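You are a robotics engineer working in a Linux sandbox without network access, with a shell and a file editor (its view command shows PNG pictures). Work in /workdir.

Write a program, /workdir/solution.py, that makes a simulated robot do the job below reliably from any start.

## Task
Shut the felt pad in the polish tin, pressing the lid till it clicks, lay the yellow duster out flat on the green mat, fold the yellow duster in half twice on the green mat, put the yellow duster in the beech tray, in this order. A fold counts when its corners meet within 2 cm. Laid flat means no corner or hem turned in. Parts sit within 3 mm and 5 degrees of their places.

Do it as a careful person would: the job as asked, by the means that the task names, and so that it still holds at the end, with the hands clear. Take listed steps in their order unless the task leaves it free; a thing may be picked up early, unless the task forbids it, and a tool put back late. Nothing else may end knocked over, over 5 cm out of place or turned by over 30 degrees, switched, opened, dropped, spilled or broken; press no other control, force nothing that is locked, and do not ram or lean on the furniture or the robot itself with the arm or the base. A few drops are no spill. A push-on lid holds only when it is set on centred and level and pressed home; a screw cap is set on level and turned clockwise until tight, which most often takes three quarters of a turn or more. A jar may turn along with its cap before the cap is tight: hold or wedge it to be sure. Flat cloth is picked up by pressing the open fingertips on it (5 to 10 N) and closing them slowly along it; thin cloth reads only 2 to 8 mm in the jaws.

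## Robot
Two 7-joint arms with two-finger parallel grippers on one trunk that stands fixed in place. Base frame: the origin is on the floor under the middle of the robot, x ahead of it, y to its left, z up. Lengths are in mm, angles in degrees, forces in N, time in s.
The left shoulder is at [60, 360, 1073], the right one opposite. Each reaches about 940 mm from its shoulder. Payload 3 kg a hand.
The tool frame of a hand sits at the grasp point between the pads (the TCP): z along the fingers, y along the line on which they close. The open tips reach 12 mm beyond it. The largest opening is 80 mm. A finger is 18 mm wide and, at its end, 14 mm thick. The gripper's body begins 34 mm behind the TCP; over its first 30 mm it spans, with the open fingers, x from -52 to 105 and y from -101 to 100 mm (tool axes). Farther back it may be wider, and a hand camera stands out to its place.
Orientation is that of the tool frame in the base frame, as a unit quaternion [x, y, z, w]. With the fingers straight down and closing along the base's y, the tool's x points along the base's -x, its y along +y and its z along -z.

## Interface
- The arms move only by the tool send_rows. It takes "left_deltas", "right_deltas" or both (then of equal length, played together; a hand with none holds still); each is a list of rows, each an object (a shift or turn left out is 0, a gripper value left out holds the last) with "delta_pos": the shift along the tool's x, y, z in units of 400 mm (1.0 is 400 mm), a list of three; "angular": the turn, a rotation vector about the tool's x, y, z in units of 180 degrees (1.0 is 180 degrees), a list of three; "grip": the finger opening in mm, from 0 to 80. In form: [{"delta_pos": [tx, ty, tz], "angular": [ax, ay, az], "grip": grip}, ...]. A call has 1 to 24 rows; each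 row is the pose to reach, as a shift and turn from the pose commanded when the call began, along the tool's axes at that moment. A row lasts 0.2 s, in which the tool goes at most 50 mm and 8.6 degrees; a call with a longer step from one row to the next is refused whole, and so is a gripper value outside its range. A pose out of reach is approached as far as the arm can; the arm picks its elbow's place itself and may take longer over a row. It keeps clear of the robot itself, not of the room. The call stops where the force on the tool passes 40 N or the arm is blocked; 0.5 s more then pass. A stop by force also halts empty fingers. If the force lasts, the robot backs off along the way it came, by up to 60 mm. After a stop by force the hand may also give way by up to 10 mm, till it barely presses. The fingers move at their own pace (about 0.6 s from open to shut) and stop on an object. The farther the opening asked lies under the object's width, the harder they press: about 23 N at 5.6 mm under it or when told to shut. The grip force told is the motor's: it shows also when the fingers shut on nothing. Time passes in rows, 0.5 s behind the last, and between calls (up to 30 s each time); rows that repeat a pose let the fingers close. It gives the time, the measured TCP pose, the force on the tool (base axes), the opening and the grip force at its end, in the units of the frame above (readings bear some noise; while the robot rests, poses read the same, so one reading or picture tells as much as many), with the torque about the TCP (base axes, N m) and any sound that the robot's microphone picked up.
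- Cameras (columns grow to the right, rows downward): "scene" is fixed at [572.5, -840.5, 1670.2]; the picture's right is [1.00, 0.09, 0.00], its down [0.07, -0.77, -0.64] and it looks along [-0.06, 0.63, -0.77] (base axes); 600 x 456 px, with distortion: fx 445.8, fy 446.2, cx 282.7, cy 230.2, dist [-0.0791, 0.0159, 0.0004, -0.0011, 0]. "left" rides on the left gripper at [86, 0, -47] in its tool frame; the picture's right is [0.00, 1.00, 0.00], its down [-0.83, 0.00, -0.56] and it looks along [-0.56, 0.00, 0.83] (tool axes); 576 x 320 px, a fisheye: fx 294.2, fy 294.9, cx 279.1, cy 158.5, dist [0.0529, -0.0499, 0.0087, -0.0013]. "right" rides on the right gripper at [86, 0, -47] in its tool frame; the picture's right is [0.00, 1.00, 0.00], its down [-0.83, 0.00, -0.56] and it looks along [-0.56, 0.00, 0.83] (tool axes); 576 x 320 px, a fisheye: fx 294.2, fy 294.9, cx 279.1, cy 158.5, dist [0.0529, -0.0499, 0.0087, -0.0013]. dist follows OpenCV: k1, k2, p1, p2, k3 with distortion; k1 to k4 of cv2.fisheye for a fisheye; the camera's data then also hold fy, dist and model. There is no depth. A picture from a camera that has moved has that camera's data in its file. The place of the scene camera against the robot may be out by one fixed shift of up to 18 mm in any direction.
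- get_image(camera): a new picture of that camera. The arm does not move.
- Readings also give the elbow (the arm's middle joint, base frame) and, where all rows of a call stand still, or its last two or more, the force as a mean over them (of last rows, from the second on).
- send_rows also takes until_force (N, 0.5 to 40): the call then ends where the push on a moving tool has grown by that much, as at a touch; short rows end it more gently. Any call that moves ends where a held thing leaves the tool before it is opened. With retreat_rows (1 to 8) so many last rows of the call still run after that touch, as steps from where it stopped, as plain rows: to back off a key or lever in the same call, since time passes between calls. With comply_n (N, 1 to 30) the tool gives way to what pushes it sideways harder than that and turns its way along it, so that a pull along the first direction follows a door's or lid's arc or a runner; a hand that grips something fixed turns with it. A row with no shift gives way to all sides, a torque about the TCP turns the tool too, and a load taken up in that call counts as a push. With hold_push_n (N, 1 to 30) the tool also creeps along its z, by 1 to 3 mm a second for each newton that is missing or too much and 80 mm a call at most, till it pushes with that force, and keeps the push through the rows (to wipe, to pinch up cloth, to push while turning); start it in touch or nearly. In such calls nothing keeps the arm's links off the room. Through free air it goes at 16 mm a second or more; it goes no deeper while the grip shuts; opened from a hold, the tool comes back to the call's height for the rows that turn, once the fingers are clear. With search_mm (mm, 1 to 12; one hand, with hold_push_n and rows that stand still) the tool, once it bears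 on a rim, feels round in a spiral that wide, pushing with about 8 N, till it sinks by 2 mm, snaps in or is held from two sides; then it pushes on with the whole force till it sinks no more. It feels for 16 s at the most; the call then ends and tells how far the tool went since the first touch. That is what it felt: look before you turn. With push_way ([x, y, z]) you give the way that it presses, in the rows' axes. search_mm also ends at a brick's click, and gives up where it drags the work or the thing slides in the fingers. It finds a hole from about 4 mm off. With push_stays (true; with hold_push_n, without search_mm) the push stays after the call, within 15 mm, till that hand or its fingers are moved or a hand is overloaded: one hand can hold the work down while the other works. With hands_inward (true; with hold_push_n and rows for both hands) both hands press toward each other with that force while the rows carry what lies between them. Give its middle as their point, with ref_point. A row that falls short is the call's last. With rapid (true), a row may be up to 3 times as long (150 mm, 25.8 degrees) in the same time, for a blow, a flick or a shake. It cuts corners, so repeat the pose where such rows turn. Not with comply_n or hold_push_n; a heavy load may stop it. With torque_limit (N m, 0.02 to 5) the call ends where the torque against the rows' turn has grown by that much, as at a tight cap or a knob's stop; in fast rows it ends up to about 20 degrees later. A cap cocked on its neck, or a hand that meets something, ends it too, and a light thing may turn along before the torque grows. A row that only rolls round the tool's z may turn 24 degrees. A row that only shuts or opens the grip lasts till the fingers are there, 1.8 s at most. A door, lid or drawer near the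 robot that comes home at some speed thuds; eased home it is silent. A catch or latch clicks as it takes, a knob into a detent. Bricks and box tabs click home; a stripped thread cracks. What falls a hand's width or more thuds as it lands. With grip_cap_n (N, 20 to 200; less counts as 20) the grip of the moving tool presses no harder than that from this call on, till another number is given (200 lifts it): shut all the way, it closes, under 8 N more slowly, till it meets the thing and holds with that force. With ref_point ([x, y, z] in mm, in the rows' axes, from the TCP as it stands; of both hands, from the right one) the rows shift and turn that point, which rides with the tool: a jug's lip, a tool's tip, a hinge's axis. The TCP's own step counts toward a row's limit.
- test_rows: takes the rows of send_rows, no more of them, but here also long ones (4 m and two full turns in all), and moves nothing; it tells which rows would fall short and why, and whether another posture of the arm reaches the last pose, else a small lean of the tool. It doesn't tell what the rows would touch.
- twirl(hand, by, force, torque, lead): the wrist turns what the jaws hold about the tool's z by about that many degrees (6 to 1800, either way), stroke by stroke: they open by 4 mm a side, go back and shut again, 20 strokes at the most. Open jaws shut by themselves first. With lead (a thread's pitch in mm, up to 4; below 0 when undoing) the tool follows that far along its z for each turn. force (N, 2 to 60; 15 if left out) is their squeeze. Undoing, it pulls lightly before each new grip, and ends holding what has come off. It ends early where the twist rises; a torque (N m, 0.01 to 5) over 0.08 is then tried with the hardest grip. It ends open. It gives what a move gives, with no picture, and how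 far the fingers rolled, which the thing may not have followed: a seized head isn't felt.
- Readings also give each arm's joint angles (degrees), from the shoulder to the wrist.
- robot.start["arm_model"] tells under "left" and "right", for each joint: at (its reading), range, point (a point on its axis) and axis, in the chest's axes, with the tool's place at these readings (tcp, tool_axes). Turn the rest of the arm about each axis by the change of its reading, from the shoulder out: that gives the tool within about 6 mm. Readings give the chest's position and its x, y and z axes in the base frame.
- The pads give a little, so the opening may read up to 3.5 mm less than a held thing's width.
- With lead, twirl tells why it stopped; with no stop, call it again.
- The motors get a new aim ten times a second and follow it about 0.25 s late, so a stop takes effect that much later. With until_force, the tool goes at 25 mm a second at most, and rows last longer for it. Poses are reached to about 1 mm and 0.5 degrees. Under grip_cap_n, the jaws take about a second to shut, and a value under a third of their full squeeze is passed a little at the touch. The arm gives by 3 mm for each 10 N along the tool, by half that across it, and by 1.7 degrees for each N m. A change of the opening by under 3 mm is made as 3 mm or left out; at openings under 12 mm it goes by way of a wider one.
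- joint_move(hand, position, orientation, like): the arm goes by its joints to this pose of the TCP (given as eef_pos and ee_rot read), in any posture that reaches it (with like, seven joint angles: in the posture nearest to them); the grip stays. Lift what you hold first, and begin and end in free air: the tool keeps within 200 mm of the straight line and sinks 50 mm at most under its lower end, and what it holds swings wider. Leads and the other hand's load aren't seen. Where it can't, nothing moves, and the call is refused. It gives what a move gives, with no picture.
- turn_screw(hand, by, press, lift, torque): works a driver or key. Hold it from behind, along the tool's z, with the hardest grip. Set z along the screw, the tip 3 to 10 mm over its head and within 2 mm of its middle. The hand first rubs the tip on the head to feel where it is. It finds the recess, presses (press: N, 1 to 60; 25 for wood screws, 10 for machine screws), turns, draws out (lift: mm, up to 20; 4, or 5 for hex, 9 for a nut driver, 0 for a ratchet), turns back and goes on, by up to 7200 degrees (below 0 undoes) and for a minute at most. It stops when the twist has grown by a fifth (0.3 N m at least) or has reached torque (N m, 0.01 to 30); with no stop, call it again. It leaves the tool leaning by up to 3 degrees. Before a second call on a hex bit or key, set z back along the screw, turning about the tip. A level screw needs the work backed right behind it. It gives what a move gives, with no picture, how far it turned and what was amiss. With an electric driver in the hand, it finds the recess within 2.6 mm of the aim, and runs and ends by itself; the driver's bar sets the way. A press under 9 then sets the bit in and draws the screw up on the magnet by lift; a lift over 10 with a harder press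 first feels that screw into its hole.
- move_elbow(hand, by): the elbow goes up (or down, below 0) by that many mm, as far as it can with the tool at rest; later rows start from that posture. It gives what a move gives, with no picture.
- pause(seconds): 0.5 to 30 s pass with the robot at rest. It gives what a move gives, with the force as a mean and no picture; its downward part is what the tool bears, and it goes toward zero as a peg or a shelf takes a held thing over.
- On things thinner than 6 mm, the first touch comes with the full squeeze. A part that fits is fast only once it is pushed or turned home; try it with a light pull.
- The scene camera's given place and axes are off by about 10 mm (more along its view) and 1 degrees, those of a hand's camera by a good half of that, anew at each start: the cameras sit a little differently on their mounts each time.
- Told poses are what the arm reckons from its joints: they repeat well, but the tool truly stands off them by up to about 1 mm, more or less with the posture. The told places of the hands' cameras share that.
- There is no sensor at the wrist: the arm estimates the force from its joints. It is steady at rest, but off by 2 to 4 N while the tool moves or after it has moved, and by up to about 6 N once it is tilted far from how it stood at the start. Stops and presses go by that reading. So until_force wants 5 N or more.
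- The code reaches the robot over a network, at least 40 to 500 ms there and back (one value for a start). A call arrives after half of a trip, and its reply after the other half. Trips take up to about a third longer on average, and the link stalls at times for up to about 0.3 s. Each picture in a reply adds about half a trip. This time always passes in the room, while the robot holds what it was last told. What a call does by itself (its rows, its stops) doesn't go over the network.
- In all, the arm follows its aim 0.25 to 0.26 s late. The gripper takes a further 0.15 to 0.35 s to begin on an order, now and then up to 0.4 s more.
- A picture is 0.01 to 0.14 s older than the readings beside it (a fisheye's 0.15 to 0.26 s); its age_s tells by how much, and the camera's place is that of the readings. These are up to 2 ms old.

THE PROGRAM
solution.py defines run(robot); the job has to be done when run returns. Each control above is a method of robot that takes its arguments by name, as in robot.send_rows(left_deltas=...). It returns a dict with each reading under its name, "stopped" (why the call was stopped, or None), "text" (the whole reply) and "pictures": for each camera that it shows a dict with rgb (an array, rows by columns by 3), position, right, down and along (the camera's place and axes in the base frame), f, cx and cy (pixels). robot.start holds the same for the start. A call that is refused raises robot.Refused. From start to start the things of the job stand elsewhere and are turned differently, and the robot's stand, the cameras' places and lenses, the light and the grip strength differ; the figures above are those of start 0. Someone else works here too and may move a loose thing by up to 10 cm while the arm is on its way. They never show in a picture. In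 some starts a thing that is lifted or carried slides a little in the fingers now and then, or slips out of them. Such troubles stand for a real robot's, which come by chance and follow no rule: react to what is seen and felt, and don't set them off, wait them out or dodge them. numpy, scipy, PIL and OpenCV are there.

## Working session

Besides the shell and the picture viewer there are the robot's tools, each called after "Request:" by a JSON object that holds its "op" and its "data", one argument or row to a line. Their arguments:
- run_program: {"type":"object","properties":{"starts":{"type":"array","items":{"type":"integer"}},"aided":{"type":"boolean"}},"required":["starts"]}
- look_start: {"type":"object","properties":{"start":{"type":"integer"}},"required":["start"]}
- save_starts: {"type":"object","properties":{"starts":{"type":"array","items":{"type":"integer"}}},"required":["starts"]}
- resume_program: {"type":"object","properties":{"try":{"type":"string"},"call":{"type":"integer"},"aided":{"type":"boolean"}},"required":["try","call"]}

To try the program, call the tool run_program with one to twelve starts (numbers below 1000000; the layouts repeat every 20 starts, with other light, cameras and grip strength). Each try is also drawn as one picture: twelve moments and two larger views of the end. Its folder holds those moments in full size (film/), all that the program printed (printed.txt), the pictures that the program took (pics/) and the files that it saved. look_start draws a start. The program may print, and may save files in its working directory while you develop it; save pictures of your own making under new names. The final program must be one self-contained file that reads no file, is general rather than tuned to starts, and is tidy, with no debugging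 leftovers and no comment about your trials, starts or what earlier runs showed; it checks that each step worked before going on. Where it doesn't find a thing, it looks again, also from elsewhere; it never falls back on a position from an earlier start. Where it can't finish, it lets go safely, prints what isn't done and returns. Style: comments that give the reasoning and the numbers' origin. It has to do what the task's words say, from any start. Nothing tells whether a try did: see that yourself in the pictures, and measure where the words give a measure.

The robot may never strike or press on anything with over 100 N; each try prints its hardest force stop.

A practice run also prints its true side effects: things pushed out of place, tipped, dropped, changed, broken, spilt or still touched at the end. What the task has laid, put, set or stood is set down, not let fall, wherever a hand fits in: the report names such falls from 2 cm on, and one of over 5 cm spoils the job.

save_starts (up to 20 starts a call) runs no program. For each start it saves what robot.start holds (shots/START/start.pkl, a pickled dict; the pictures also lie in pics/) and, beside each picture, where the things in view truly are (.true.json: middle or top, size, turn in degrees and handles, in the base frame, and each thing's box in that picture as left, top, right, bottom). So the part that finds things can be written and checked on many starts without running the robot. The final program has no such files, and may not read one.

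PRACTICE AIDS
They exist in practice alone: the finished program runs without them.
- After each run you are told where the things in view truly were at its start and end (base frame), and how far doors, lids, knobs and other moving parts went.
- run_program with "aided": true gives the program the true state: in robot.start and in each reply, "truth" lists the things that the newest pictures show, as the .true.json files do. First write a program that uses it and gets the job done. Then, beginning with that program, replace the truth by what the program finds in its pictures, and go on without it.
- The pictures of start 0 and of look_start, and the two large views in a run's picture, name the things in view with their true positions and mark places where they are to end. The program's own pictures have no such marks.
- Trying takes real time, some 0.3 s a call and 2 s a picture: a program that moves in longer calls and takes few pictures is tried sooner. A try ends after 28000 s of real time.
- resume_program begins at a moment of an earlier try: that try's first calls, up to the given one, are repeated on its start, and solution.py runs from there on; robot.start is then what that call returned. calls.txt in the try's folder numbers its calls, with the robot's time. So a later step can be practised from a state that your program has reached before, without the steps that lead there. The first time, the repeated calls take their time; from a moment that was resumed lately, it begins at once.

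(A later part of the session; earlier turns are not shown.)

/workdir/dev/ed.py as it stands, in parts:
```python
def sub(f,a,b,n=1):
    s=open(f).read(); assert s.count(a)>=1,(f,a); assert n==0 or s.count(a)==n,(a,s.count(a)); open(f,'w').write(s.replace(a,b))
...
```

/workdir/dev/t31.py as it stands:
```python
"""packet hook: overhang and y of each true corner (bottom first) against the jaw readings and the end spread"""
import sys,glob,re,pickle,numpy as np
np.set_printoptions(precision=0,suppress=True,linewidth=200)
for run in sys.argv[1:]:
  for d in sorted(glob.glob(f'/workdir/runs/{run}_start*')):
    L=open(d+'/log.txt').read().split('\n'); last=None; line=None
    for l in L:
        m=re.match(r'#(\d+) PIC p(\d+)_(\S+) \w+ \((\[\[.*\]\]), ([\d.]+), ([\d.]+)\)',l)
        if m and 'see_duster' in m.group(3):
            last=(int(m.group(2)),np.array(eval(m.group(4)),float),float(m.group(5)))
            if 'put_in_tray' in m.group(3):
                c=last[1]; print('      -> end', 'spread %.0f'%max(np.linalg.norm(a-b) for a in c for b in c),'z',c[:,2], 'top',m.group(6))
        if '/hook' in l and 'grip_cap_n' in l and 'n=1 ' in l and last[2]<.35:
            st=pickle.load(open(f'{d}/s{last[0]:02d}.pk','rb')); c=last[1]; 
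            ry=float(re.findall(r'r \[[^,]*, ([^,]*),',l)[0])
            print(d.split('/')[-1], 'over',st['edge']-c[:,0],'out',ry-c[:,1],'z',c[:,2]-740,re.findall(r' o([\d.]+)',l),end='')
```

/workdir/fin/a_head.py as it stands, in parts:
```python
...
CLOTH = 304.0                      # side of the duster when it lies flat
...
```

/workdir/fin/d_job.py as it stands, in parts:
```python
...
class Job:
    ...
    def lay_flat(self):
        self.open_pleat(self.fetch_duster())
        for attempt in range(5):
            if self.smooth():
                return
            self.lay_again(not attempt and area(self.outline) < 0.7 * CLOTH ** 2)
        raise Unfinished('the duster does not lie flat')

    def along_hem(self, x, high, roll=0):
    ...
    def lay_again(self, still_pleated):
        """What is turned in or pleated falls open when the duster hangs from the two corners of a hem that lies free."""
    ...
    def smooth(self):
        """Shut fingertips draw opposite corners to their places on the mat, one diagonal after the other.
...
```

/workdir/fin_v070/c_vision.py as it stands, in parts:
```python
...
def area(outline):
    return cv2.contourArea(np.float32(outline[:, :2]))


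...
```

View /workdir/viz/a.png

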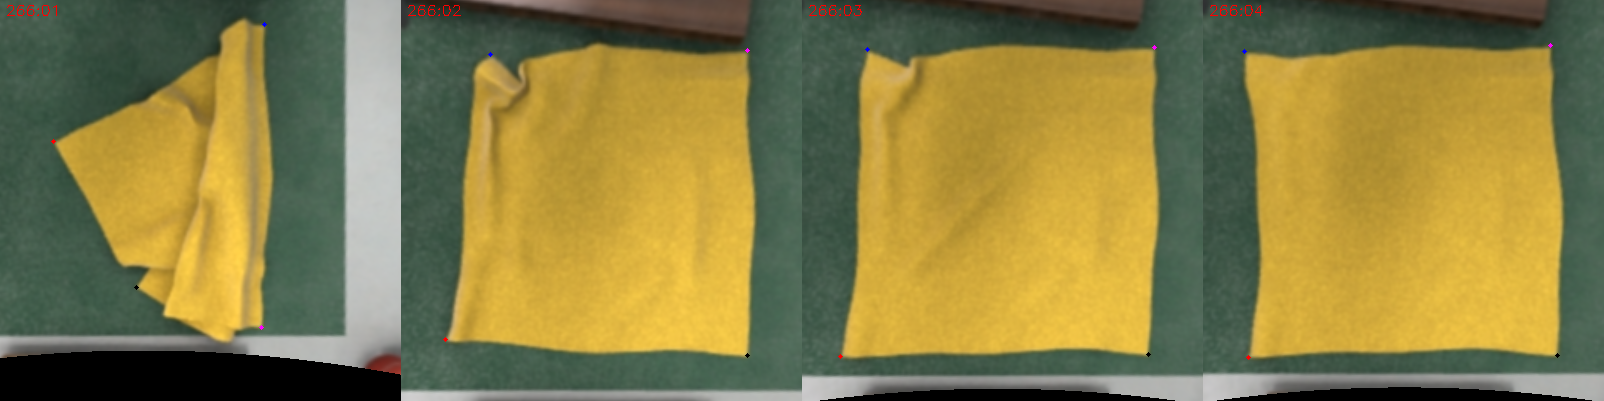

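```bash
cd /workdir; python - <<'E'
exec(open('/workdir/dev/ed.py').read())
sub(J,'''        for attempt in range(5):
            if self.smooth():
                return
            self.lay_again(not attempt and area(self.outline) < 0.7 * CLOTH ** 2)
''','''        for attempt in range(5):
            if attempt:
                self.lay_again(attempt == 1 and area(self.outline) < 0.7 * CLOTH ** 2)
            if self.smooth():
                return
''')
E
sh dev/mk.sh fin/a_head.py fin/b_robot.py fin/c_vision.py fin/d_job.py dev/shim.py
```

```text
(no output)
```

Request:
{"op": "run_program", "data": {
  "starts": [281,283,285,288,293,296,298,299,280,286,291,295],
  "aided": true
}}

```text
start 281: the program ran to its end; ended at 508 s after 333 calls; force stops 0; side effects: none; picture: runs/075_start281/film.png
truly, at the start (base frame, mm): polish tin middle [684.0, -244.0, 760.0], turned 18.0 degrees; felt pad middle [670.0, -432.0, 749.0], turned -178.0 degrees; red tin lid middle [686.0, -353.0, 748.0], turned 117.0 degrees; yellow duster middle [523.0, 222.0, 765.0], its own corners [[390.0, 195.0, 761.0], [358.0, 270.0, 761.0], [658.0, 253.0, 774.0], [687.0, 171.0, 761.0]], 37% lying open; green mat top [488.0, 0.0, 740.0], turned -90.0 degrees; beech tray top [422.0, -323.0, 746.0], turned -76.0 degrees; polished walnut board middle [523.0, 223.0, 750.0], turned -103.0 degrees; beech tray middle [422.0, -323.0, 753.0], turned -76.0 degrees; raised ash panel middle [583.0, 485.0, 808.0], turned -90.0 degrees; raised ash panel middle [513.0, 485.0, 808.0], turned -90.0 degrees
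truly, at the end (base frame, mm): polish tin middle [686.0, -243.0, 760.0], turned 19.0 degrees; red tin lid middle [686.0, -243.0, 778.0], turned 118.0 degrees; yellow duster middle [421.0, -325.0, 751.0], its own corners [[366.0, -411.0, 752.0], [360.0, -409.0, 750.0], [362.0, -412.0, 749.0], [364.0, -408.0, 747.0]], 27% lying open; green mat top [488.0, 0.0, 740.0], turned -90.0 degrees; beech tray top [422.0, -324.0, 746.0], turned -76.0 degrees; polished walnut board middle [521.0, 247.0, 750.0], turned -97.0 degrees; raised ash panel middle [513.0, 485.0, 808.0], turned -90.0 degrees; beech tray middle [422.0, -324.0, 753.0], turned -76.0 degrees; raised ash panel middle [583.0, 485.0, 808.0], turned -90.0 degrees; oak end rail middle [368.0, 460.0, 750.0], turned -91.0 degrees; oak double grooved rail middle [368.0, 530.0, 750.0], turned -88.0 degrees
Done.

start 283: the program ran to its end; ended at 538 s after 347 calls; force stops 0; side effects: none; picture: runs/075_start283/film.png
truly, at the start (base frame, mm): polish tin middle [797.0, -227.0, 760.0], turned -96.0 degrees; felt pad middle [684.0, -434.0, 749.0], turned 109.0 degrees; red tin lid middle [732.0, -544.0, 748.0], turned -136.0 degrees; yellow duster middle [570.0, 139.0, 765.0], its own corners [[476.0, 42.0, 761.0], [407.0, 86.0, 761.0], [665.0, 239.0, 774.0], [735.0, 188.0, 761.0]], 38% lying open; green mat top [538.0, -100.0, 740.0], turned -90.0 degrees; beech tray top [509.0, -421.0, 746.0], turned -93.0 degrees; polished walnut board middle [570.0, 139.0, 750.0], turned -69.0 degrees; beech tray middle [509.0, -421.0, 753.0], turned -93.0 degrees; raised ash panel middle [633.0, 385.0, 808.0], turned -90.0 degrees; raised ash panel middle [563.0, 385.0, 808.0], turned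 -90.0 degrees; oak end rail middle [418.0, 360.0, 750.0], turned -91.0 degrees
truly, at the end (base frame, mm): polish tin middle [799.0, -226.0, 760.0], turned -97.0 degrees; red tin lid middle [799.0, -226.0, 778.0], turned -142.0 degrees; yellow duster middle [508.0, -425.0, 751.0], its own corners [[429.0, -496.0, 751.0], [426.0, -493.0, 749.0], [431.0, -495.0, 748.0], [436.0, -491.0, 747.0]], 26% lying open; green mat top [538.0, -100.0, 740.0], turned -90.0 degrees; beech tray top [510.0, -424.0, 746.0], turned -93.0 degrees; polished walnut board middle [568.0, 165.0, 750.0], turned -76.0 degrees; raised ash panel middle [563.0, 385.0, 808.0], turned -90.0 degrees; oak end rail middle [418.0, 360.0, 750.0], turned -91.0 degrees; beech tray middle [510.0, -424.0, 753.0], turned -93.0 degrees; raised ash panel middle [633.0, 385.0, 808.0], turned -90.0 degrees; oak double grooved rail middle [418.0, 430.0, 750.0], turned -88.0 degrees
Done.

start 285: the program ran to its end; ended at 531 s after 328 calls; force stops 0; side effects: none; picture: runs/075_start285/film.png
truly, at the start (base frame, mm): polish tin middle [670.0, -219.0, 760.0], turned 33.0 degrees; felt pad middle [609.0, -334.0, 749.0], turned -135.0 degrees; red tin lid middle [762.0, -253.0, 748.0], turned 176.0 degrees; yellow duster middle [522.0, 335.0, 763.0], its own corners [[396.0, 284.0, 761.0], [358.0, 348.0, 741.0], [648.0, 390.0, 774.0], [693.0, 316.0, 761.0]], 37% lying open; green mat top [538.0, 50.0, 740.0], turned -90.0 degrees; beech tray top [443.0, -268.0, 746.0], turned -88.0 degrees; polished walnut board middle [587.0, 302.0, 750.0], turned -75.0 degrees; beech tray middle [443.0, -268.0, 753.0], turned -88.0 degrees; raised ash panel middle [633.0, 535.0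, 808.0], turned -90.0 degrees; raised ash panel middle [563.0, 535.0, 808.0], turned -90.0 degrees; oak end rail middle [418.0, 510.0, 750.0], turned -91.0 degrees
truly, at the end (base frame, mm): polish tin middle [672.0, -219.0, 760.0], turned 33.0 degrees; red tin lid middle [672.0, -219.0, 778.0], turned 180.0 degrees; yellow duster middle [443.0, -271.0, 751.0], its own corners [[372.0, -347.0, 751.0], [369.0, -346.0, 750.0], [369.0, -342.0, 749.0], [371.0, -338.0, 747.0]], 26% lying open; green mat top [538.0, 50.0, 740.0], turned -90.0 degrees; beech tray top [445.0, -268.0, 746.0], turned -88.0 degrees; polished walnut board middle [587.0, 313.0, 750.0], turned -78.0 degrees; raised ash panel middle [563.0, 535.0, 808.0], turned -90.0 degrees; beech tray middle [445.0, -268.0, 753.0], turned -88.0 degrees; oak end rail middle [418.0, 510.0, 750.0], turned -91.0 degrees; raised ash panel middle [633.0, 535.0, 808.0], turned -90.0 degrees; oak double grooved rail middle [418.0, 580.0, 750.0], turned -88.0 degrees
Done.

start 288: the program ran to its end; ended at 521 s after 341 calls; force stops 0; side effects: none; picture: runs/075_start288/film.png
truly, at the start (base frame, mm): polish tin middle [658.0, -255.0, 760.0], turned 92.0 degrees; felt pad middle [835.0, -171.0, 749.0], turned -136.0 degrees; red tin lid middle [684.0, -372.0, 748.0], turned 119.0 degrees; yellow duster middle [527.0, 341.0, 765.0], its own corners [[409.0, 275.0, 761.0], [357.0, 336.0, 760.0], [647.0, 410.0, 774.0], [700.0, 341.0, 761.0]], 37% lying open; green mat top [538.0, 50.0, 740.0], turned -90.0 degrees; beech tray top [474.0, -224.0, 746.0], turned -101.0 degrees; polished walnut board middle [559.0, 340.0, 750.0], turned -97.0 degrees; beech tray middle [474.0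, -224.0, 753.0], turned -101.0 degrees; raised ash panel middle [633.0, 535.0, 808.0], turned -90.0 degrees; raised ash panel middle [563.0, 535.0, 808.0], turned -90.0 degrees
truly, at the end (base frame, mm): polish tin middle [658.0, -255.0, 760.0], turned 89.0 degrees; red tin lid middle [658.0, -255.0, 778.0], turned 116.0 degrees; yellow duster middle [478.0, -226.0, 751.0], its own corners [[392.0, -282.0, 752.0], [389.0, -280.0, 750.0], [388.0, -280.0, 749.0], [389.0, -277.0, 747.0]], 27% lying open; green mat top [538.0, 50.0, 740.0], turned -90.0 degrees; beech tray top [475.0, -225.0, 746.0], turned -101.0 degrees; polished walnut board middle [559.0, 340.0, 750.0], turned -97.0 degrees; raised ash panel middle [563.0, 535.0, 808.0], turned -90.0 degrees; oak end rail middle [418.0, 510.0, 750.0], turned -91.0 degrees; raised ash panel middle [633.0, 535.0, 808.0], turned -90.0 degrees; beech tray middle [475.0, -225.0, 753.0], turned -101.0 degrees; oak double grooved rail middle [418.0, 580.0, 750.0], turned -88.0 degrees
Done.

start 293: the program ran to its end; ended at 544 s after 333 calls; force stops 0; side effects: none; picture: runs/075_start293/film.png
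truly, at the start (base frame, mm): polish tin middle [580.0, -451.0, 760.0], turned 165.0 degrees; felt pad middle [788.0, -270.0, 749.0], turned -94.0 degrees; red tin lid middle [877.0, -367.0, 748.0], turned -45.0 degrees; yellow duster middle [579.0, 232.0, 765.0], its own corners [[457.0, 171.0, 761.0], [408.0, 235.0, 761.0], [702.0, 295.0, 774.0], [750.0, 225.0, 758.0]], 37% lying open; green mat top [588.0, -50.0, 740.0], turned -90.0 degrees; beech tray top [590.0, -268.0, 746.0], turned -90.0 degrees; polished walnut board middle [553.0, 267.0, 750.0], turned -90.0 degrees; raised ash panel middle [613.0, 435.0, 808.0], turned -90.0 degrees; raised ash panel middle [683.0, 435.0, 808.0], turned -90.0 degrees; beech tray middle [590.0, -268.0, 753.0], turned -90.0 degrees; oak end rail middle [468.0, 410.0, 750.0], turned -91.0 degrees; oak double grooved rail middle [468.0, 480.0, 750.0], turned -88.0 degrees
truly, at the end (base frame, mm): polish tin middle [581.0, -452.0, 760.0], turned 165.0 degrees; red tin lid middle [581.0, -452.0, 778.0], turned -42.0 degrees; yellow duster middle [595.0, -270.0, 751.0], its own corners [[518.0, -338.0, 752.0], [513.0, -335.0, 750.0], [516.0, -338.0, 749.0], [517.0, -336.0, 747.0]], 27% lying open; green mat top [588.0, -50.0, 740.0], turned -90.0 degrees; beech tray top [590.0, -268.0, 746.0], turned -90.0 degrees; polished walnut board middle [553.0, 267.0, 750.0], turned -90.0 degrees; raised ash panel middle [613.0, 435.0, 808.0], turned -90.0 degrees; oak end rail middle [468.0, 410.0, 750.0], turned -91.0 degrees; raised ash panel middle [683.0, 435.0, 808.0], turned -90.0 degrees; oak double grooved rail middle [468.0, 480.0, 750.0], turned -88.0 degrees; beech tray middle [590.0, -268.0, 753.0], turned -90.0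 degrees; oak end rail middle [468.0, 550.0, 750.0], turned -85.0 degrees
Done.

start 296: the program ran to its end; ended at 544 s after 325 calls; force stops 0; side effects: none; picture: runs/075_start296/film.png
truly, at the start (base frame, mm): polish tin middle [648.0, -215.0, 760.0], turned -13.0 degrees; felt pad middle [780.0, -264.0, 749.0], turned -86.0 degrees; red tin lid middle [673.0, -340.0, 748.0], turned -44.0 degrees; yellow duster middle [518.0, 285.0, 759.0], its own corners [[402.0, 223.0, 741.0], [348.0, 291.0, 741.0], [641.0, 346.0, 773.0], [689.0, 275.0, 761.0]], 37% lying open; green mat top [538.0, 0.0, 740.0], turned -90.0 degrees; beech tray top [455.0, -246.0, 746.0], turned -99.0 degrees; beech tray middle [455.0, -246.0, 753.0], turned -99.0 degrees; polished walnut board middle [659.0, 307.0, 750.0], turned -94.0 degrees; raised ash panel middle [563.0, 485.0, 808.0], turned -90.0 degrees; raised ash panel middle [633.0, 485.0, 808.0], turned -90.0 degrees; oak end rail middle [418.0, 460.0, 750.0], turned -91.0 degrees; oak double grooved rail middle [418.0, 530.0, 750.0], turned -88.0 degrees
truly, at the end (base frame, mm): polish tin middle [647.0, -215.0, 760.0], turned -12.0 degrees; red tin lid middle [647.0, -215.0, 778.0], turned -39.0 degrees; yellow duster middle [455.0, -246.0, 751.0], its own corners [[370.0, -303.0, 751.0], [367.0, -300.0, 750.0], [366.0, -301.0, 749.0], [368.0, -298.0, 747.0]], 27% lying open; green mat top [538.0, 0.0, 740.0], turned -90.0 degrees; beech tray top [454.0, -246.0, 746.0], turned -100.0 degrees; raised ash panel middle [563.0, 485.0, 808.0], turned -90.0 degrees; polished walnut board middle [659.0, 307.0, 750.0], turned -94.0 degrees; oak end rail middle [418.0, 460.0, 750.0],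 turned -91.0 degrees; raised ash panel middle [633.0, 485.0, 808.0], turned -90.0 degrees; beech tray middle [454.0, -246.0, 753.0], turned -100.0 degrees; oak double grooved rail middle [418.0, 530.0, 750.0], turned -88.0 degrees; oak end rail middle [418.0, 600.0, 750.0], turned -85.0 degrees
Done.

start 298: the program ran to its end; ended at 506 s after 333 calls; force stops 0; side effects: none; picture: runs/075_start298/film.png
truly, at the start (base frame, mm): polish tin middle [766.0, -279.0, 760.0], turned -110.0 degrees; felt pad middle [866.0, -290.0, 749.0], turned 103.0 degrees; red tin lid middle [770.0, -467.0, 748.0], turned -6.0 degrees; yellow duster middle [572.0, 242.0, 764.0], its own corners [[452.0, 181.0, 761.0], [408.0, 244.0, 743.0], [694.0, 308.0, 773.0], [744.0, 237.0, 761.0]], 37% lying open; green mat top [588.0, -50.0, 740.0], turned -90.0 degrees; beech tray top [537.0, -312.0, 746.0], turned -89.0 degrees; beech tray middle [537.0, -312.0, 753.0], turned -89.0 degrees; polished walnut board middle [618.0, 251.0, 750.0], turned -80.0 degrees; raised ash panel middle [613.0, 435.0, 808.0], turned -90.0 degrees; raised ash panel middle [683.0, 435.0, 808.0], turned -90.0 degrees; oak end rail middle [468.0, 410.0, 750.0], turned -91.0 degrees; oak double grooved rail middle [468.0, 480.0, 750.0], turned -88.0 degrees
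truly, at the end (base frame, mm): polish tin middle [769.0, -280.0, 760.0], turned -110.0 degrees; red tin lid middle [769.0, -280.0, 778.0], turned -11.0 degrees; yellow duster middle [541.0, -315.0, 751.0], its own corners [[467.0, -385.0, 752.0], [462.0, -384.0, 750.0], [461.0, -387.0, 749.0], [465.0, -382.0, 747.0]], 28% lying open; green mat top [588.0, -50.0, 740.0], turned -90.0 degrees; beech tray top [537.0, -313.0, 746.0], turned -89.0 degrees; polished walnut board middle [618.0, 251.0, 750.0], turned -80.0 degrees; oak end rail middle [468.0, 410.0, 750.0], turned -91.0 degrees; raised ash panel middle [613.0, 435.0, 808.0], turned -90.0 degrees; beech tray middle [537.0, -313.0, 753.0], turned -89.0 degrees; raised ash panel middle [683.0, 435.0, 808.0], turned -90.0 degrees; oak double grooved rail middle [468.0, 480.0, 750.0], turned -88.0 degrees; oak end rail middle [468.0, 550.0, 750.0], turned -85.0 degrees
Done.

start 299: the program ran to its end; ended at 615 s after 318 calls; force stops 0; side effects: none; picture: runs/075_start299/film.png
truly, at the start (base frame, mm): polish tin middle [762.0, -146.0, 760.0], turned -77.0 degrees; felt pad middle [617.0, -244.0, 749.0], turned 105.0 degrees; red tin lid middle [609.0, -365.0, 748.0], turned -1.0 degrees; yellow duster middle [522.0, 333.0, 764.0], its own corners [[398.0, 279.0, 761.0], [357.0, 342.0, 741.0], [648.0, 390.0, 773.0], [694.0, 318.0, 761.0]], 36% lying open; green mat top [538.0, 50.0, 740.0], turned -90.0 degrees; beech tray top [443.0, -186.0, 746.0], turned -94.0 degrees; beech tray middle [443.0, -186.0, 753.0], turned -94.0 degrees; polished walnut board middle [586.0, 320.0, 750.0], turned -105.0 degrees; raised ash panel middle [563.0, 535.0, 808.0], turned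 -90.0 degrees; raised ash panel middle [633.0, 535.0, 808.0], turned -90.0 degrees; oak end rail middle [418.0, 510.0, 750.0], turned -91.0 degrees; oak double grooved rail middle [418.0, 580.0, 750.0], turned -88.0 degrees
truly, at the end (base frame, mm): polish tin middle [764.0, -145.0, 760.0], turned -78.0 degrees; red tin lid middle [764.0, -145.0, 778.0], turned -4.0 degrees; yellow duster middle [445.0, -188.0, 751.0], its own corners [[363.0, -247.0, 751.0], [360.0, -245.0, 750.0], [361.0, -251.0, 749.0], [363.0, -250.0, 747.0]], 28% lying open; green mat top [538.0, 50.0, 740.0], turned -90.0 degrees; beech tray top [444.0, -187.0, 746.0], turned -93.0 degrees; polished walnut board middle [586.0, 320.0, 750.0], turned -105.0 degrees; raised ash panel middle [563.0, 535.0, 808.0], turned -90.0 degrees; oak end rail middle [418.0, 510.0, 750.0], turned -91.0 degrees; raised ash panel middle [633.0, 535.0, 808.0], turned -90.0 degrees; beech tray middle [444.0, -187.0, 753.0], turned -93.0 degrees; oak double grooved rail middle [418.0, 580.0, 750.0], turned -88.0 degrees; oak end rail middle [418.0, 650.0, 750.0], turned -85.0 degrees
Done.

start 280: the program ran to its end; ended at 484 s after 321 calls; force stops 0; side effects: none; picture: runs/075_start280/film.png
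truly, at the start (base frame, mm): polish tin middle [829.0, -361.0, 760.0], turned -110.0 degrees; felt pad middle [713.0, -320.0, 749.0], turned -162.0 degrees; red tin lid middle [707.0, -504.0, 748.0], turned 170.0 degrees; yellow duster middle [519.0, 266.0, 761.0], its own corners [[399.0, 205.0, 761.0], [348.0, 266.0, 761.0], [641.0, 329.0, 749.0], [691.0, 262.0, 761.0]], 37% lying open; green mat top [538.0, -50.0, 740.0], turned -90.0 degrees; beech tray top [441.0, -396.0, 746.0], turned -89.0 degrees; polished walnut board middle [527.0, 191.0, 750.0], turned -87.0 degrees; raised ash panel middle [563.0, 435.0, 808.0], turned -90.0 degrees; oak end rail middle [418.0, 410.0, 750.0], turned -91.0 degrees; raised ash panel middle [633.0, 435.0, 808.0], turned -90.0 degrees
truly, at the end (base frame, mm): polish tin middle [832.0, -363.0, 760.0], turned -109.0 degrees; red tin lid middle [832.0, -363.0, 778.0], turned 175.0 degrees; yellow duster middle [444.0, -397.0, 751.0], its own corners [[370.0, -467.0, 752.0], [367.0, -466.0, 750.0], [366.0, -467.0, 749.0], [367.0, -464.0, 747.0]], 27% lying open; green mat top [538.0, -50.0, 740.0], turned -90.0 degrees; beech tray top [441.0, -396.0, 746.0], turned -89.0 degrees; polished walnut board middle [528.0, 194.0, 750.0], turned -87.0 degrees; raised ash panel middle [563.0, 435.0, 808.0], turned -90.0 degrees; oak end rail middle [418.0, 410.0, 750.0], turned -91.0 degrees; raised ash panel middle [633.0, 435.0, 808.0], turned -90.0 degrees; beech tray middle [441.0, -396.0, 753.0], turned -89.0 degrees; oak double grooved rail middle [418.0, 480.0, 750.0], turned -88.0 degrees
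Done.

start 286: the program ran to its end; ended at 558 s after 375 calls; force stops 0; side effects: none; picture: runs/075_start286/film.png
truly, at the start (base frame, mm): polish tin middle [787.0, -346.0, 760.0], turned 105.0 degrees; felt pad middle [702.0, -525.0, 749.0], turned -6.0 degrees; red tin lid middle [544.0, -532.0, 748.0], turned 169.0 degrees; yellow duster middle [516.0, 184.0, 765.0], its own corners [[393.0, 129.0, 761.0], [346.0, 195.0, 761.0], [642.0, 242.0, 773.0], [688.0, 169.0, 761.0]], 37% lying open; green mat top [538.0, -100.0, 740.0], turned -90.0 degrees; beech tray top [520.0, -326.0, 746.0], turned -94.0 degrees; beech tray middle [520.0, -326.0, 753.0], turned -94.0 degrees; polished walnut board middle [509.0, 154.0, 750.0], turned -97.0 degrees; raised ash panel middle [563.0, 385.0, 808.0], turned -90.0 degrees; raised ash panel middle [633.0, 385.0, 808.0], turned -90.0 degrees
truly, at the end (base frame, mm): polish tin middle [790.0, -345.0, 760.0], turned 105.0 degrees; red tin lid middle [790.0, -345.0, 778.0], turned 160.0 degrees; yellow duster middle [522.0, -330.0, 751.0], its own corners [[440.0, -392.0, 754.0], [436.0, -387.0, 752.0], [437.0, -393.0, 748.0], [441.0, -390.0, 747.0]], 27% lying open; green mat top [538.0, -100.0, 740.0], turned -90.0 degrees; beech tray top [519.0, -327.0, 746.0], turned -94.0 degrees; polished walnut board middle [509.0, 154.0, 750.0], turned -97.0 degrees; raised ash panel middle [563.0, 385.0, 808.0], turned -90.0 degrees; oak end rail middle [418.0, 360.0, 750.0], turned -91.0 degrees; raised ash panel middle [633.0, 385.0, 808.0], turned -90.0 degrees; oak double grooved rail middle [418.0, 430.0, 750.0], turned -88.0 degrees; beech tray middle [519.0, -327.0, 753.0], turned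 -94.0 degrees; oak end rail middle [418.0, 500.0, 750.0], turned -85.0 degrees
Trying again: the pad is not in the jaws.
Trying again: a move was stopped (stopped in row 5 (right hand): the held thing left the tool; the commanded pose is now the measured one).
Done.

start 291: the program ran to its end; ended at 539 s after 310 calls; force stops 0; side effects: none; picture: runs/075_start291/film.png
truly, at the start (base frame, mm): polish tin middle [725.0, -277.0, 760.0], turned 112.0 degrees; felt pad middle [642.0, -276.0, 749.0], turned 106.0 degrees; red tin lid middle [711.0, -372.0, 748.0], turned -146.0 degrees; yellow duster middle [521.0, 235.0, 763.0], its own corners [[398.0, 184.0, 753.0], [355.0, 249.0, 741.0], [648.0, 290.0, 773.0], [692.0, 214.0, 761.0]], 37% lying open; green mat top [538.0, -50.0, 740.0], turned -90.0 degrees; beech tray top [448.0, -391.0, 746.0], turned -90.0 degrees; beech tray middle [448.0, -391.0, 753.0], turned -90.0 degrees; polished walnut board middle [598.0, 223.0, 750.0], turned -93.0 degrees; raised ash panel middle [563.0, 435.0, 808.0], turned -90.0 degrees; raised ash panel middle [633.0, 435.0, 808.0], turned -90.0 degrees; oak end rail middle [418.0, 410.0, 750.0], turned -91.0 degrees; oak double grooved rail middle [418.0, 480.0, 750.0], turned -88.0 degrees
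truly, at the end (base frame, mm): polish tin middle [730.0, -278.0, 760.0], turned 112.0 degrees; red tin lid middle [730.0, -278.0, 778.0], turned -148.0 degrees; yellow duster middle [447.0, -391.0, 751.0], its own corners [[373.0, -463.0, 751.0], [369.0, -461.0, 750.0], [369.0, -461.0, 749.0], [371.0, -458.0, 747.0]], 26% lying open; green mat top [538.0, -50.0, 740.0], turned -90.0 degrees; beech tray top [447.0, -391.0, 746.0], turned -90.0 degrees; polished walnut board middle [598.0, 223.0, 750.0], turned -93.0 degrees; raised ash panel middle [563.0, 435.0, 808.0], turned -90.0 degrees; oak end rail middle [418.0, 410.0, 750.0], turned -91.0 degrees; raised ash panel middle [633.0, 435.0, 808.0], turned -90.0 degrees; beech tray middle [447.0, -391.0, 753.0], turned -90.0 degrees; oak double grooved rail middle [418.0, 480.0, 750.0], turned -88.0 degrees
Done.

start 295: the program ran to its end; ended at 547 s after 330 calls; force stops 0; side effects: none; picture: runs/075_start295/film.png
truly, at the start (base frame, mm): polish tin middle [742.0, -420.0, 760.0], turned 54.0 degrees; felt pad middle [679.0, -532.0, 749.0], turned -67.0 degrees; red tin lid middle [745.0, -297.0, 748.0], turned -9.0 degrees; yellow duster middle [474.0, 195.0, 761.0], its own corners [[357.0, 127.0, 761.0], [303.0, 185.0, 761.0], [591.0, 265.0, 748.0], [645.0, 203.0, 760.0]], 37% lying open; green mat top [488.0, -100.0, 740.0], turned -90.0 degrees; beech tray top [456.0, -313.0, 746.0], turned -101.0 degrees; raised ash panel middle [583.0, 385.0, 808.0], turned -90.0 degrees; polished walnut board middle [459.0, 125.0, 750.0], turned -84.0 degrees; raised ash panel middle [513.0, 385.0, 808.0], turned -90.0 degrees; oak end rail middle [368.0, 360.0, 750.0], turned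 -91.0 degrees
truly, at the end (base frame, mm): polish tin middle [745.0, -421.0, 760.0], turned 56.0 degrees; red tin lid middle [745.0, -421.0, 778.0], turned -8.0 degrees; yellow duster middle [455.0, -316.0, 751.0], its own corners [[368.0, -367.0, 752.0], [363.0, -365.0, 750.0], [363.0, -368.0, 749.0], [367.0, -363.0, 747.0]], 27% lying open; green mat top [488.0, -100.0, 740.0], turned -90.0 degrees; beech tray top [455.0, -314.0, 746.0], turned -101.0 degrees; polished walnut board middle [461.0, 143.0, 750.0], turned -86.0 degrees; raised ash panel middle [513.0, 385.0, 808.0], turned -90.0 degrees; raised ash panel middle [583.0, 385.0, 808.0], turned -90.0 degrees; oak end rail middle [368.0, 360.0, 750.0], turned -91.0 degrees; beech tray middle [455.0, -314.0, 753.0], turned -101.0 degrees; oak double grooved rail middle [368.0, 430.0, 750.0], turned -88.0 degrees; oak end rail middle [368.0, 500.0, 750.0], turned -85.0 degrees
Done.
```

```bash
cd /workdir; python dev/rep.py 075; python dev/t31.py 075
```

```text
280  p31flat[263,399,415,0.92] p32flat[297,420,436,1.0] p33flat[304,439,430,1.0] p34flat[306,436,437,1.0] p35h[2,4] p36h[2,4] p37h[1,4] p38h[2,4] hook[2.8, 2.5] hook[2.8, 2.5] p41Q9 p42Q9 p45Q8 hook[4.2, 4.5] hook[4.2, 4.5] p46Q4 
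      Done.
281  p33flat[267,399,407,0.89] p34flat[272,399,419,0.91] p35flat[298,438,419,0.98] p36flat[305,436,433,1.0] p37h[3,5] p38h[2,5] p39h[3,5] hook[2.9, 2.5] hook[2.9, 2.5] p42Q7 p43Q8 p46Q7 hook[4.3, 4.3] hook[4.3, 4.3] p47Q5 
      Done.
283  p33flat[274,409,405,0.9] p34flat[275,403,418,0.9] p35flat[302,439,426,1.0] p36flat[306,438,433,1.0] p37h[3,6] p38h[2,5] p39h[3,6] p40h[3,6] hook[2.7, 2.7] hook[2.7, 2.7] p43Q11 p44Q11 p47Q11 hook[4.2, 4.9] hook[4.2, 4.9] p48Q10 
      Done.
285  p33flat[262,404,416,0.92] p34flat[296,419,436,0.99] p35flat[303,438,431,1.0] p36h[3,6] p37h[2,6] p38h[3,5] hook[2.7, 2.7] hook[2.7, 2.7] p41Q9 p42Q9 p45Q10 hook[4.3, 4.3] hook[4.3, 4.3] p46Q9 
      Done.
286  p37flat[260,405,400,0.87] p38flat[259,403,412,0.9] p39flat[295,439,416,0.98] p40flat[304,434,435,1.0] p41h[1,4] p42h[1,4] p43h[1,4] hook[2.7, 2.7] hook[2.7, 2.7] p46Q7 p47Q7 p50Q7 p51Q7 hook[4.5, 4.3] hook[4.5, 4.3] p52Q6 
      Trying again: the pad is not in the jaws. | Trying again: a move was stopped (stopped in row 5 (right hand): the held thing left the tool; the commanded pose is now the measured one). | Done.
288  p33flat[252,393,414,0.91] p34flat[296,419,436,0.99] p35flat[304,440,429,1.0] p36flat[306,435,436,1.0] p37h[3,4] p38h[2,2] p39h[2,4] p40h[3,2] hook[2.7, 2.7] hook[2.7, 2.7] p43Q6 p44Q6 p47Q6 hook[4.2, 4.5] hook[4.2, 4.5] p48Q6 
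      Done.
291  p31flat[266,404,402,0.88] p32flat[279,398,431,0.92] p33flat[306,436,434,1.0] p34h[2,3] p35h[2,2] p36h[1,3] p37h[2,3] hook[2.7, 2.4] hook[2.7, 2.4] p40Q5 p41Q6 p44Q6 hook[4.4, 4.4] hook[4.4, 4.4] p45Q5 
      Done.
293  p34flat[264,398,404,0.88] p35flat[271,400,419,0.9] p36flat[298,438,420,0.98] p37flat[305,434,436,1.0] p38h[2,2] p39h[2,2] p40h[2,3] hook[2.7, 2.5] hook[2.7, 2.5] p43Q7 p44Q7 p47Q7 hook[4.2, 4.4] hook[4.2, 4.4] p48Q7 
      Done.
295  p33flat[271,401,414,0.91] p34flat[296,419,436,1.0] p35flat[306,438,435,1.0] p36h[3,6] p37h[3,6] p38h[2,6] p39h[3,5] hook[2.9, 2.5] hook[2.9, 2.5] p42Q6 p43Q7 p46Q7 hook[4.3, 4.3] hook[4.3, 4.3] p47Q6 
      Done.
296  p34flat[266,405,407,0.89] p35flat[298,421,438,0.99] p36flat[306,439,433,1.0] p37h[3,6] p38h[3,5] p39h[3,6] hook[2.9, 2.7] hook[2.9, 2.7] p42Q8 p43Q8 p46Q8 hook[4.4, 4.4] hook[4.4, 4.4] p47Q5 
      Done.
298  p33flat[263,402,413,0.92] p34flat[294,414,438,0.97] p35flat[304,440,429,1.0] p36flat[307,437,437,1.0] p37h[4,4] p38h[4,5] p39h[4,5] hook[2.7, 2.5] hook[2.7, 2.5] p42Q6 p43Q9 p46Q8 hook[4.2, 4.2] hook[4.2, 4.2] p47Q6 
      Done.
299  p33flat[231,382,389,0.81] p34flat[299,419,436,0.99] p35flat[305,435,432,1.0] p36h[6,7] p37h[6,8] p38h[6,7] hook[2.6, 2.6] hook[2.6, 2.6] p41Q8 p42Q6 p45Q6 hook[4.1, 4.1] hook[4.1, 4.1] p46Q6 
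      Done.
075_start280 over [ 4. 10. 12. 10.] out [11. 13. 13. 10.] z [7. 5. 3. 1.] ['4.2', '4.5']      -> end spread 7 z [752. 750. 749. 747.] top 766.0
075_start281 over [10. 16. 16. 12.] out [ 7.  8. 10.  7.] z [7. 4. 3. 1.] ['4.3', '4.3']      -> end spread 6 z [752. 750. 749. 747.] top 770.0
075_start283 over [10. 15.  8.  4.] out [15. 14. 16. 11.] z [5. 3. 2. 1.] ['4.2', '4.9']      -> end spread 11 z [751. 749. 748. 747.] top 770.0
075_start285 over [ 9. 13. 12.  9.] out [16. 18. 14.  9.] z [6. 4. 2. 1.] ['4.3', '4.3']      -> end spread 10 z [752. 750. 749. 747.] top 772.0
075_start286 over [ 4. 11.  7.  5.] out [11. 10. 14.  9.] z [8. 6. 2. 1.] ['4.5', '4.3']      -> end spread 8 z [754. 752. 748. 747.] top 769.0
075_start288 over [ 7. 11. 13. 11.] out [10. 12. 12. 10.] z [6. 4. 2. 0.] ['4.2', '4.5']      -> end spread 8 z [752. 750. 749. 747.] top 767.0
075_start291 over [ 8. 13. 14. 12.] out [11. 11. 10.  7.] z [6. 3. 2. 0.] ['4.4', '4.4']      -> end spread 7 z [751. 750. 749. 747.] top 769.0
075_start293 over [ 7. 14. 12. 10.] out [10. 11. 12. 10.] z [7. 5. 3. 1.] ['4.2', '4.4']      -> end spread 7 z [752. 750. 749. 747.] top 770.0
075_start295 over [ 9. 15. 14. 12.] out [ 9. 10. 13.  6.] z [6. 4. 3. 1.] ['4.3', '4.3']      -> end spread 7 z [752. 750. 749. 747.] top 768.0
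075_start296 over [ 7. 12. 15. 11.] out [11. 11. 11.  6.] z [6. 5. 3. 1.] ['4.4', '4.4']      -> end spread 6 z [751. 750. 749. 747.] top 767.0
075_start298 over [ 6. 11. 12.  9.] out [10. 12. 15.  9.] z [8. 4. 3. 1.] ['4.2', '4.2']      -> end spread 7 z [752. 750. 749. 747.] top 771.0
075_start299 over [ 9. 13. 13. 10.] out [ 7.  7. 12. 10.] z [6. 4. 2. 1.] ['4.1', '4.1']      -> end spread 7 z [752. 750. 749. 747.] top 766.0
```

```bash
cd /workdir; wc -l fin/*; cat dev/mk.sh; cat fin/a_head.py fin/b_robot.py
```

```text
  110 fin/a_head.py
  148 fin/b_robot.py
  314 fin/c_vision.py
  782 fin/d_job.py
 1354 total
#!/bin/bash
cd /workdir; cat "$@" > solution.py; python3 -m py_compile solution.py
"""Shut the felt pad in the polish tin; lay the duster flat on the mat, fold it twice, put it in the tray.

Everything is located with the two hand cameras, which are first calibrated against the mat's edges.
Lengths are in mm and angles in degrees, in the base frame. The bench and the mat are square to the
robot, with the mat's tray side to the right (-y) and its board side to the left (+y).
"""
from typing import NamedTuple

import cv2
import numpy as np
from scipy.ndimage import gaussian_filter1d
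from scipy.optimize import least_squares
from scipy.spatial.transform import Rotation

# Sizes of the things, as measured on them. Places are never assumed.
BENCH = 740.0                      # height of the bench top; the mat adds nothing measurable
MAT = 420.0, 400.0                 # along x and along y
TRAY_SIDE, TRAY_HIGH, TRAY_WALL, TRAY_FLOOR = 236.0, 26.0, 7.0, 6.0
BOARD, BOARD_HIGH = (360.0, 170.0), 20.0
TIN_RADIUS, TIN_HIGH, TIN_MOUTH, TIN_RED = 28.0, 40.2, 24.8, 26.5   # mouth: inner radius; red: height of the paint
LID_RADIUS, LID_HIGH, SHUT_HIGH = 28.7, 14.5, 44.5                  # shut: height of the tin with its lid home
PAD_RADIUS, PAD_HIGH = 20.0, 15.2
CLOTH = 304.0                      # side of the duster when it lies flat

TIP, FINGER = 12.0, 14.0           # the tips reach this far beyond the TCP and are this thick
HANDS = ('left', 'right')
SIDE = {'left': 1, 'right': -1}
X, Y, Z = np.eye(3)


class Unfinished(Exception):
    """A step could not be completed."""


class Stopped(Unfinished):
    """The robot broke off a move."""


class OutOfReach(Unfinished):
    """An arm could not follow its line."""


# ---------------------------------------------------------------- geometry

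def flat(p):
    return np.array([p[0], p[1], 0.0])


def length(v):
    return float(np.linalg.norm(v))


def unit(v):
    return flat(v) / length(flat(v))


def heading(angle):
    """Level unit vector, or one per angle."""
    a = np.radians(angle)
    return np.stack([np.cos(a), np.sin(a), np.zeros_like(a)], axis=-1)


def bearing(v):
    return float(np.degrees(np.arctan2(v[1], v[0])))


def left_of(v):
    return np.array([-v[1], v[0], 0.0])


def wrap(angle, period):
    return (angle + period / 2) % period - period / 2


class Box:
    """A level rectangle, `long` along its angle and `wide` across it."""

    def __init__(self, centre, angle, long, wide):
        self.centre, self.angle, self.long, self.wide = flat(centre), float(angle), float(long), float(wide)
        self.along, self.across = heading(self.angle), heading(self.angle + 90)

    @classmethod
    def around(cls, points, near=0.0):
        """The smallest box around the points, with its angle within 45 degrees of `near`."""
        centre, size, angle = cv2.minAreaRect(np.float32(points[:, :2]))
        turned = near + wrap(angle - near, 90)
        swap = round((angle - turned) / 90) % 2
        return cls(centre, turned, size[swap], size[1 - swap])

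    def toward(self, other, share):
        return Box(self.centre + (other.centre - self.centre) * share, self.angle + (other.angle - self.angle) * share,
                   self.long, self.wide)

    def corners(self):
        return np.array([self.centre + a * self.long / 2 * self.along + b * self.wide / 2 * self.across
                         for a, b in ((-1, -1), (1, -1), (1, 1), (-1, 1))])

    def gap(self, point):
        """Distance of a point from the box, negative inside it."""
        return -cv2.pointPolygonTest(np.float32(self.corners()[:, :2]), (float(point[0]), float(point[1])), True)

    def rim(self, count=60):
        """Points along the four sides, with their outward normals."""
        corners = self.corners()
        share = np.linspace(0.03, 0.97, count)[:, None]
        sides = list(zip(corners, np.roll(corners, -1, axis=0)))
        return (np.vstack([p + (q - p) * share for p, q in sides]),
                np.vstack([np.tile(-left_of(unit(q - p)), (count, 1)) for p, q in sides]))


# ---------------------------------------------------------------- the arms

DOWN = Rotation.from_quat([0, 1, 0, 0])
# Joint angles with the elbow swung outward. From there a hand rolls near the trunk without straightening its wrist.
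ELBOW_OUT = [-50, 45, 95, 145, -50, 60, -10]


class Aim(NamedTuple):
    """A pose of a hand, and the opening to have there (None keeps it).

    At yaw 0 the camera is on the robot's side of the fingers. A positive pitch swings the fingers
    toward the camera's side; roll swings them along the line on which they close."""
    at: np.ndarray
    yaw: float
    roll: float = 0.0
    pitch: float = 0.0
    grip: float = None

    def turn(self):
        return Rotation.from_euler('ZXY', self[1:4], degrees=True) * DOWN

    def shifted(self, by):
        return self._replace(at=self.at + by)

    def toward(self, other, share):
        return Aim(*(a + (b - a) * share for a, b in zip(self[:4], other[:4])), other.grip)


def shoulder(hand):
    return np.array([60.0, 360.0 * SIDE[hand], 1073.0])


def spare_reach(hand, aim):
    """How far the arm is from being stretched out. The wrist lies 207 behind the TCP and 88 toward the
    shoulder, and gets 712 from the shoulder."""
    along = aim.turn().apply(Z)
    out = aim.at - shoulder(hand)
    out -= along * (out @ along)
    return 712 - length(aim.at - 207 * along - 88 * out / length(out) - shoulder(hand))


def within_reach(hand, aim):
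    while spare_reach(hand, aim) < 15:
        aim = aim.shifted(5 * unit(shoulder(hand) - aim.at))
    return aim


class Arms:
    """Moves in the base frame. Every call starts from the measured pose, so no error is carried along."""

    def __init__(self, robot):
        self.robot, self.state = robot, robot.start

    def pose(self, hand):
        at = np.array(self.state[hand + '_eef_pos'], float)
        yaw, roll, pitch = (Rotation.from_quat(self.state[hand + '_ee_rot']) * DOWN.inv()).as_euler('ZXY', degrees=True)
        middle = bearing(at - shoulder(hand)) - 45 * SIDE[hand]      # the middle of the last joint's range
        return Aim(at, middle + wrap(yaw - middle, 360), roll, pitch)

    def opening(self, hand):
        return self.state[hand + '_opening']

    def play(self, rows, **options):
        """One call; each row maps hands to aims. Returns whether it ended at a touch that was asked for."""
        for hand in rows[0]:
            start = self.pose(hand)
            back = start.turn().inv()
            options[hand + '_deltas'] = [
                {'delta_pos': list(back.apply(aim.at - start.at) / 400),
                 'angular': list((back * aim.turn()).as_rotvec() / np.pi),
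                 **({} if aim.grip is None else {'grip': float(aim.grip)})} for aim in (row[hand] for row in rows)]
        self.state = self.robot.send_rows(**options)
        stopped = self.state['stopped']
        if stopped and 'as was asked' not in stopped:
            raise Stopped(f'a move was stopped ({stopped})')
        return bool(stopped)

    def rows(self, stages, step, turn):
        """Straight lines through the stages, in rows of at most `step` mm and `turn` degrees."""
        rows, last = [], {hand: self.pose(hand) for hand in stages[0]}
        for stage in stages:
            count = int(np.ceil(max(max(length(aim.at - last[hand].at) / step,
                                        length(np.subtract(aim[1:4], last[hand][1:4])) / turn, 1)
                                    for hand, aim in stage.items())))
            rows += [{hand: last[hand].toward(aim, (i + 1) / count) for hand, aim in stage.items()} for i in range(count)]
            last = stage
        return rows

    def miss(self, stage):
        return max(length(aim.at - self.pose(hand).at) for hand, aim in stage.items())

    def move(self, *stages, step=40.0, turn=7.5, within=3.0):
        """Through free air, to within so many mm of the last stage."""
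        rows = self.rows(stages, step, turn)
        while rows:
            # An arm that lags or fell short at the end of a call first catches up with its line.
            rows = self.rows(rows[:1], 45.0, 8.0) + rows[1:]
            self.play(rows[:24])
            rows = rows[24:]
        for _ in range(2):
            if self.miss(stages[-1]) > within:
                self.play(self.rows(stages[-1:], 20.0, 4.0)[:24])
        if self.miss(stages[-1]) > within + 6:
            raise OutOfReach('a place is out of reach')

    def swing(self, hand, aim):
        """By the joints, into a known posture, if there is a way. The hand may sink by 50 mm, so both ends must be high."""
        try:
            self.state = self.robot.joint_move(hand=hand, position=list(aim.at), orientation=list(aim.turn().as_quat()), like=ELBOW_OUT)
        except self.robot.Refused:
            return                 # nothing has moved; the next move shows whether the present posture will do
        if self.state['stopped']:
            raise Stopped(f"a move was stopped ({self.state['stopped']})")

    def fly(self, hand, aim, within):
        """To a high place: first up, then in a straight line or, if the wrist gets stuck on that, by the joints."""
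        self.rise(hand, min(aim.at[2], BENCH + 140))
        try:
            self.move({hand: aim}, within=within)
        except OutOfReach:
            self.rise(hand, BENCH + 200)
            self.swing(hand, aim._replace(at=flat(aim.at) + max(aim.at[2], BENCH + 220) * Z))
            self.move({hand: aim}, within=within)

    def rise(self, hand, z):
        pose = self.pose(hand)
        if pose.at[2] < z - 5:
            self.move({hand: pose.shifted((z - pose.at[2]) * Z)}, within=20)

    def feel(self, stage, force=7):
        """Slowly toward the stage; returns whether something was touched on the way."""
        return self.play(self.rows([stage], 4.0, 4.0), until_force=force)

    def grip(self, hands, opening, cap=40):
        self.state = self.robot.send_rows(**{hand + '_deltas': [{'grip': opening}] for hand in hands}, grip_cap_n=cap)

    def lift(self, hands, by):
        self.move({hand: self.pose(hand).shifted(by * Z) for hand in hands})

    def rest(self, seconds):
        self.state = self.robot.pause(seconds=seconds)

    def shot(self, hand):
        """The fisheyes' pictures are a quarter of a second old, so the arm first comes to rest."""
        self.rest(0.5)
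        return self.robot.get_image(camera=hand)['pictures'][hand]
```

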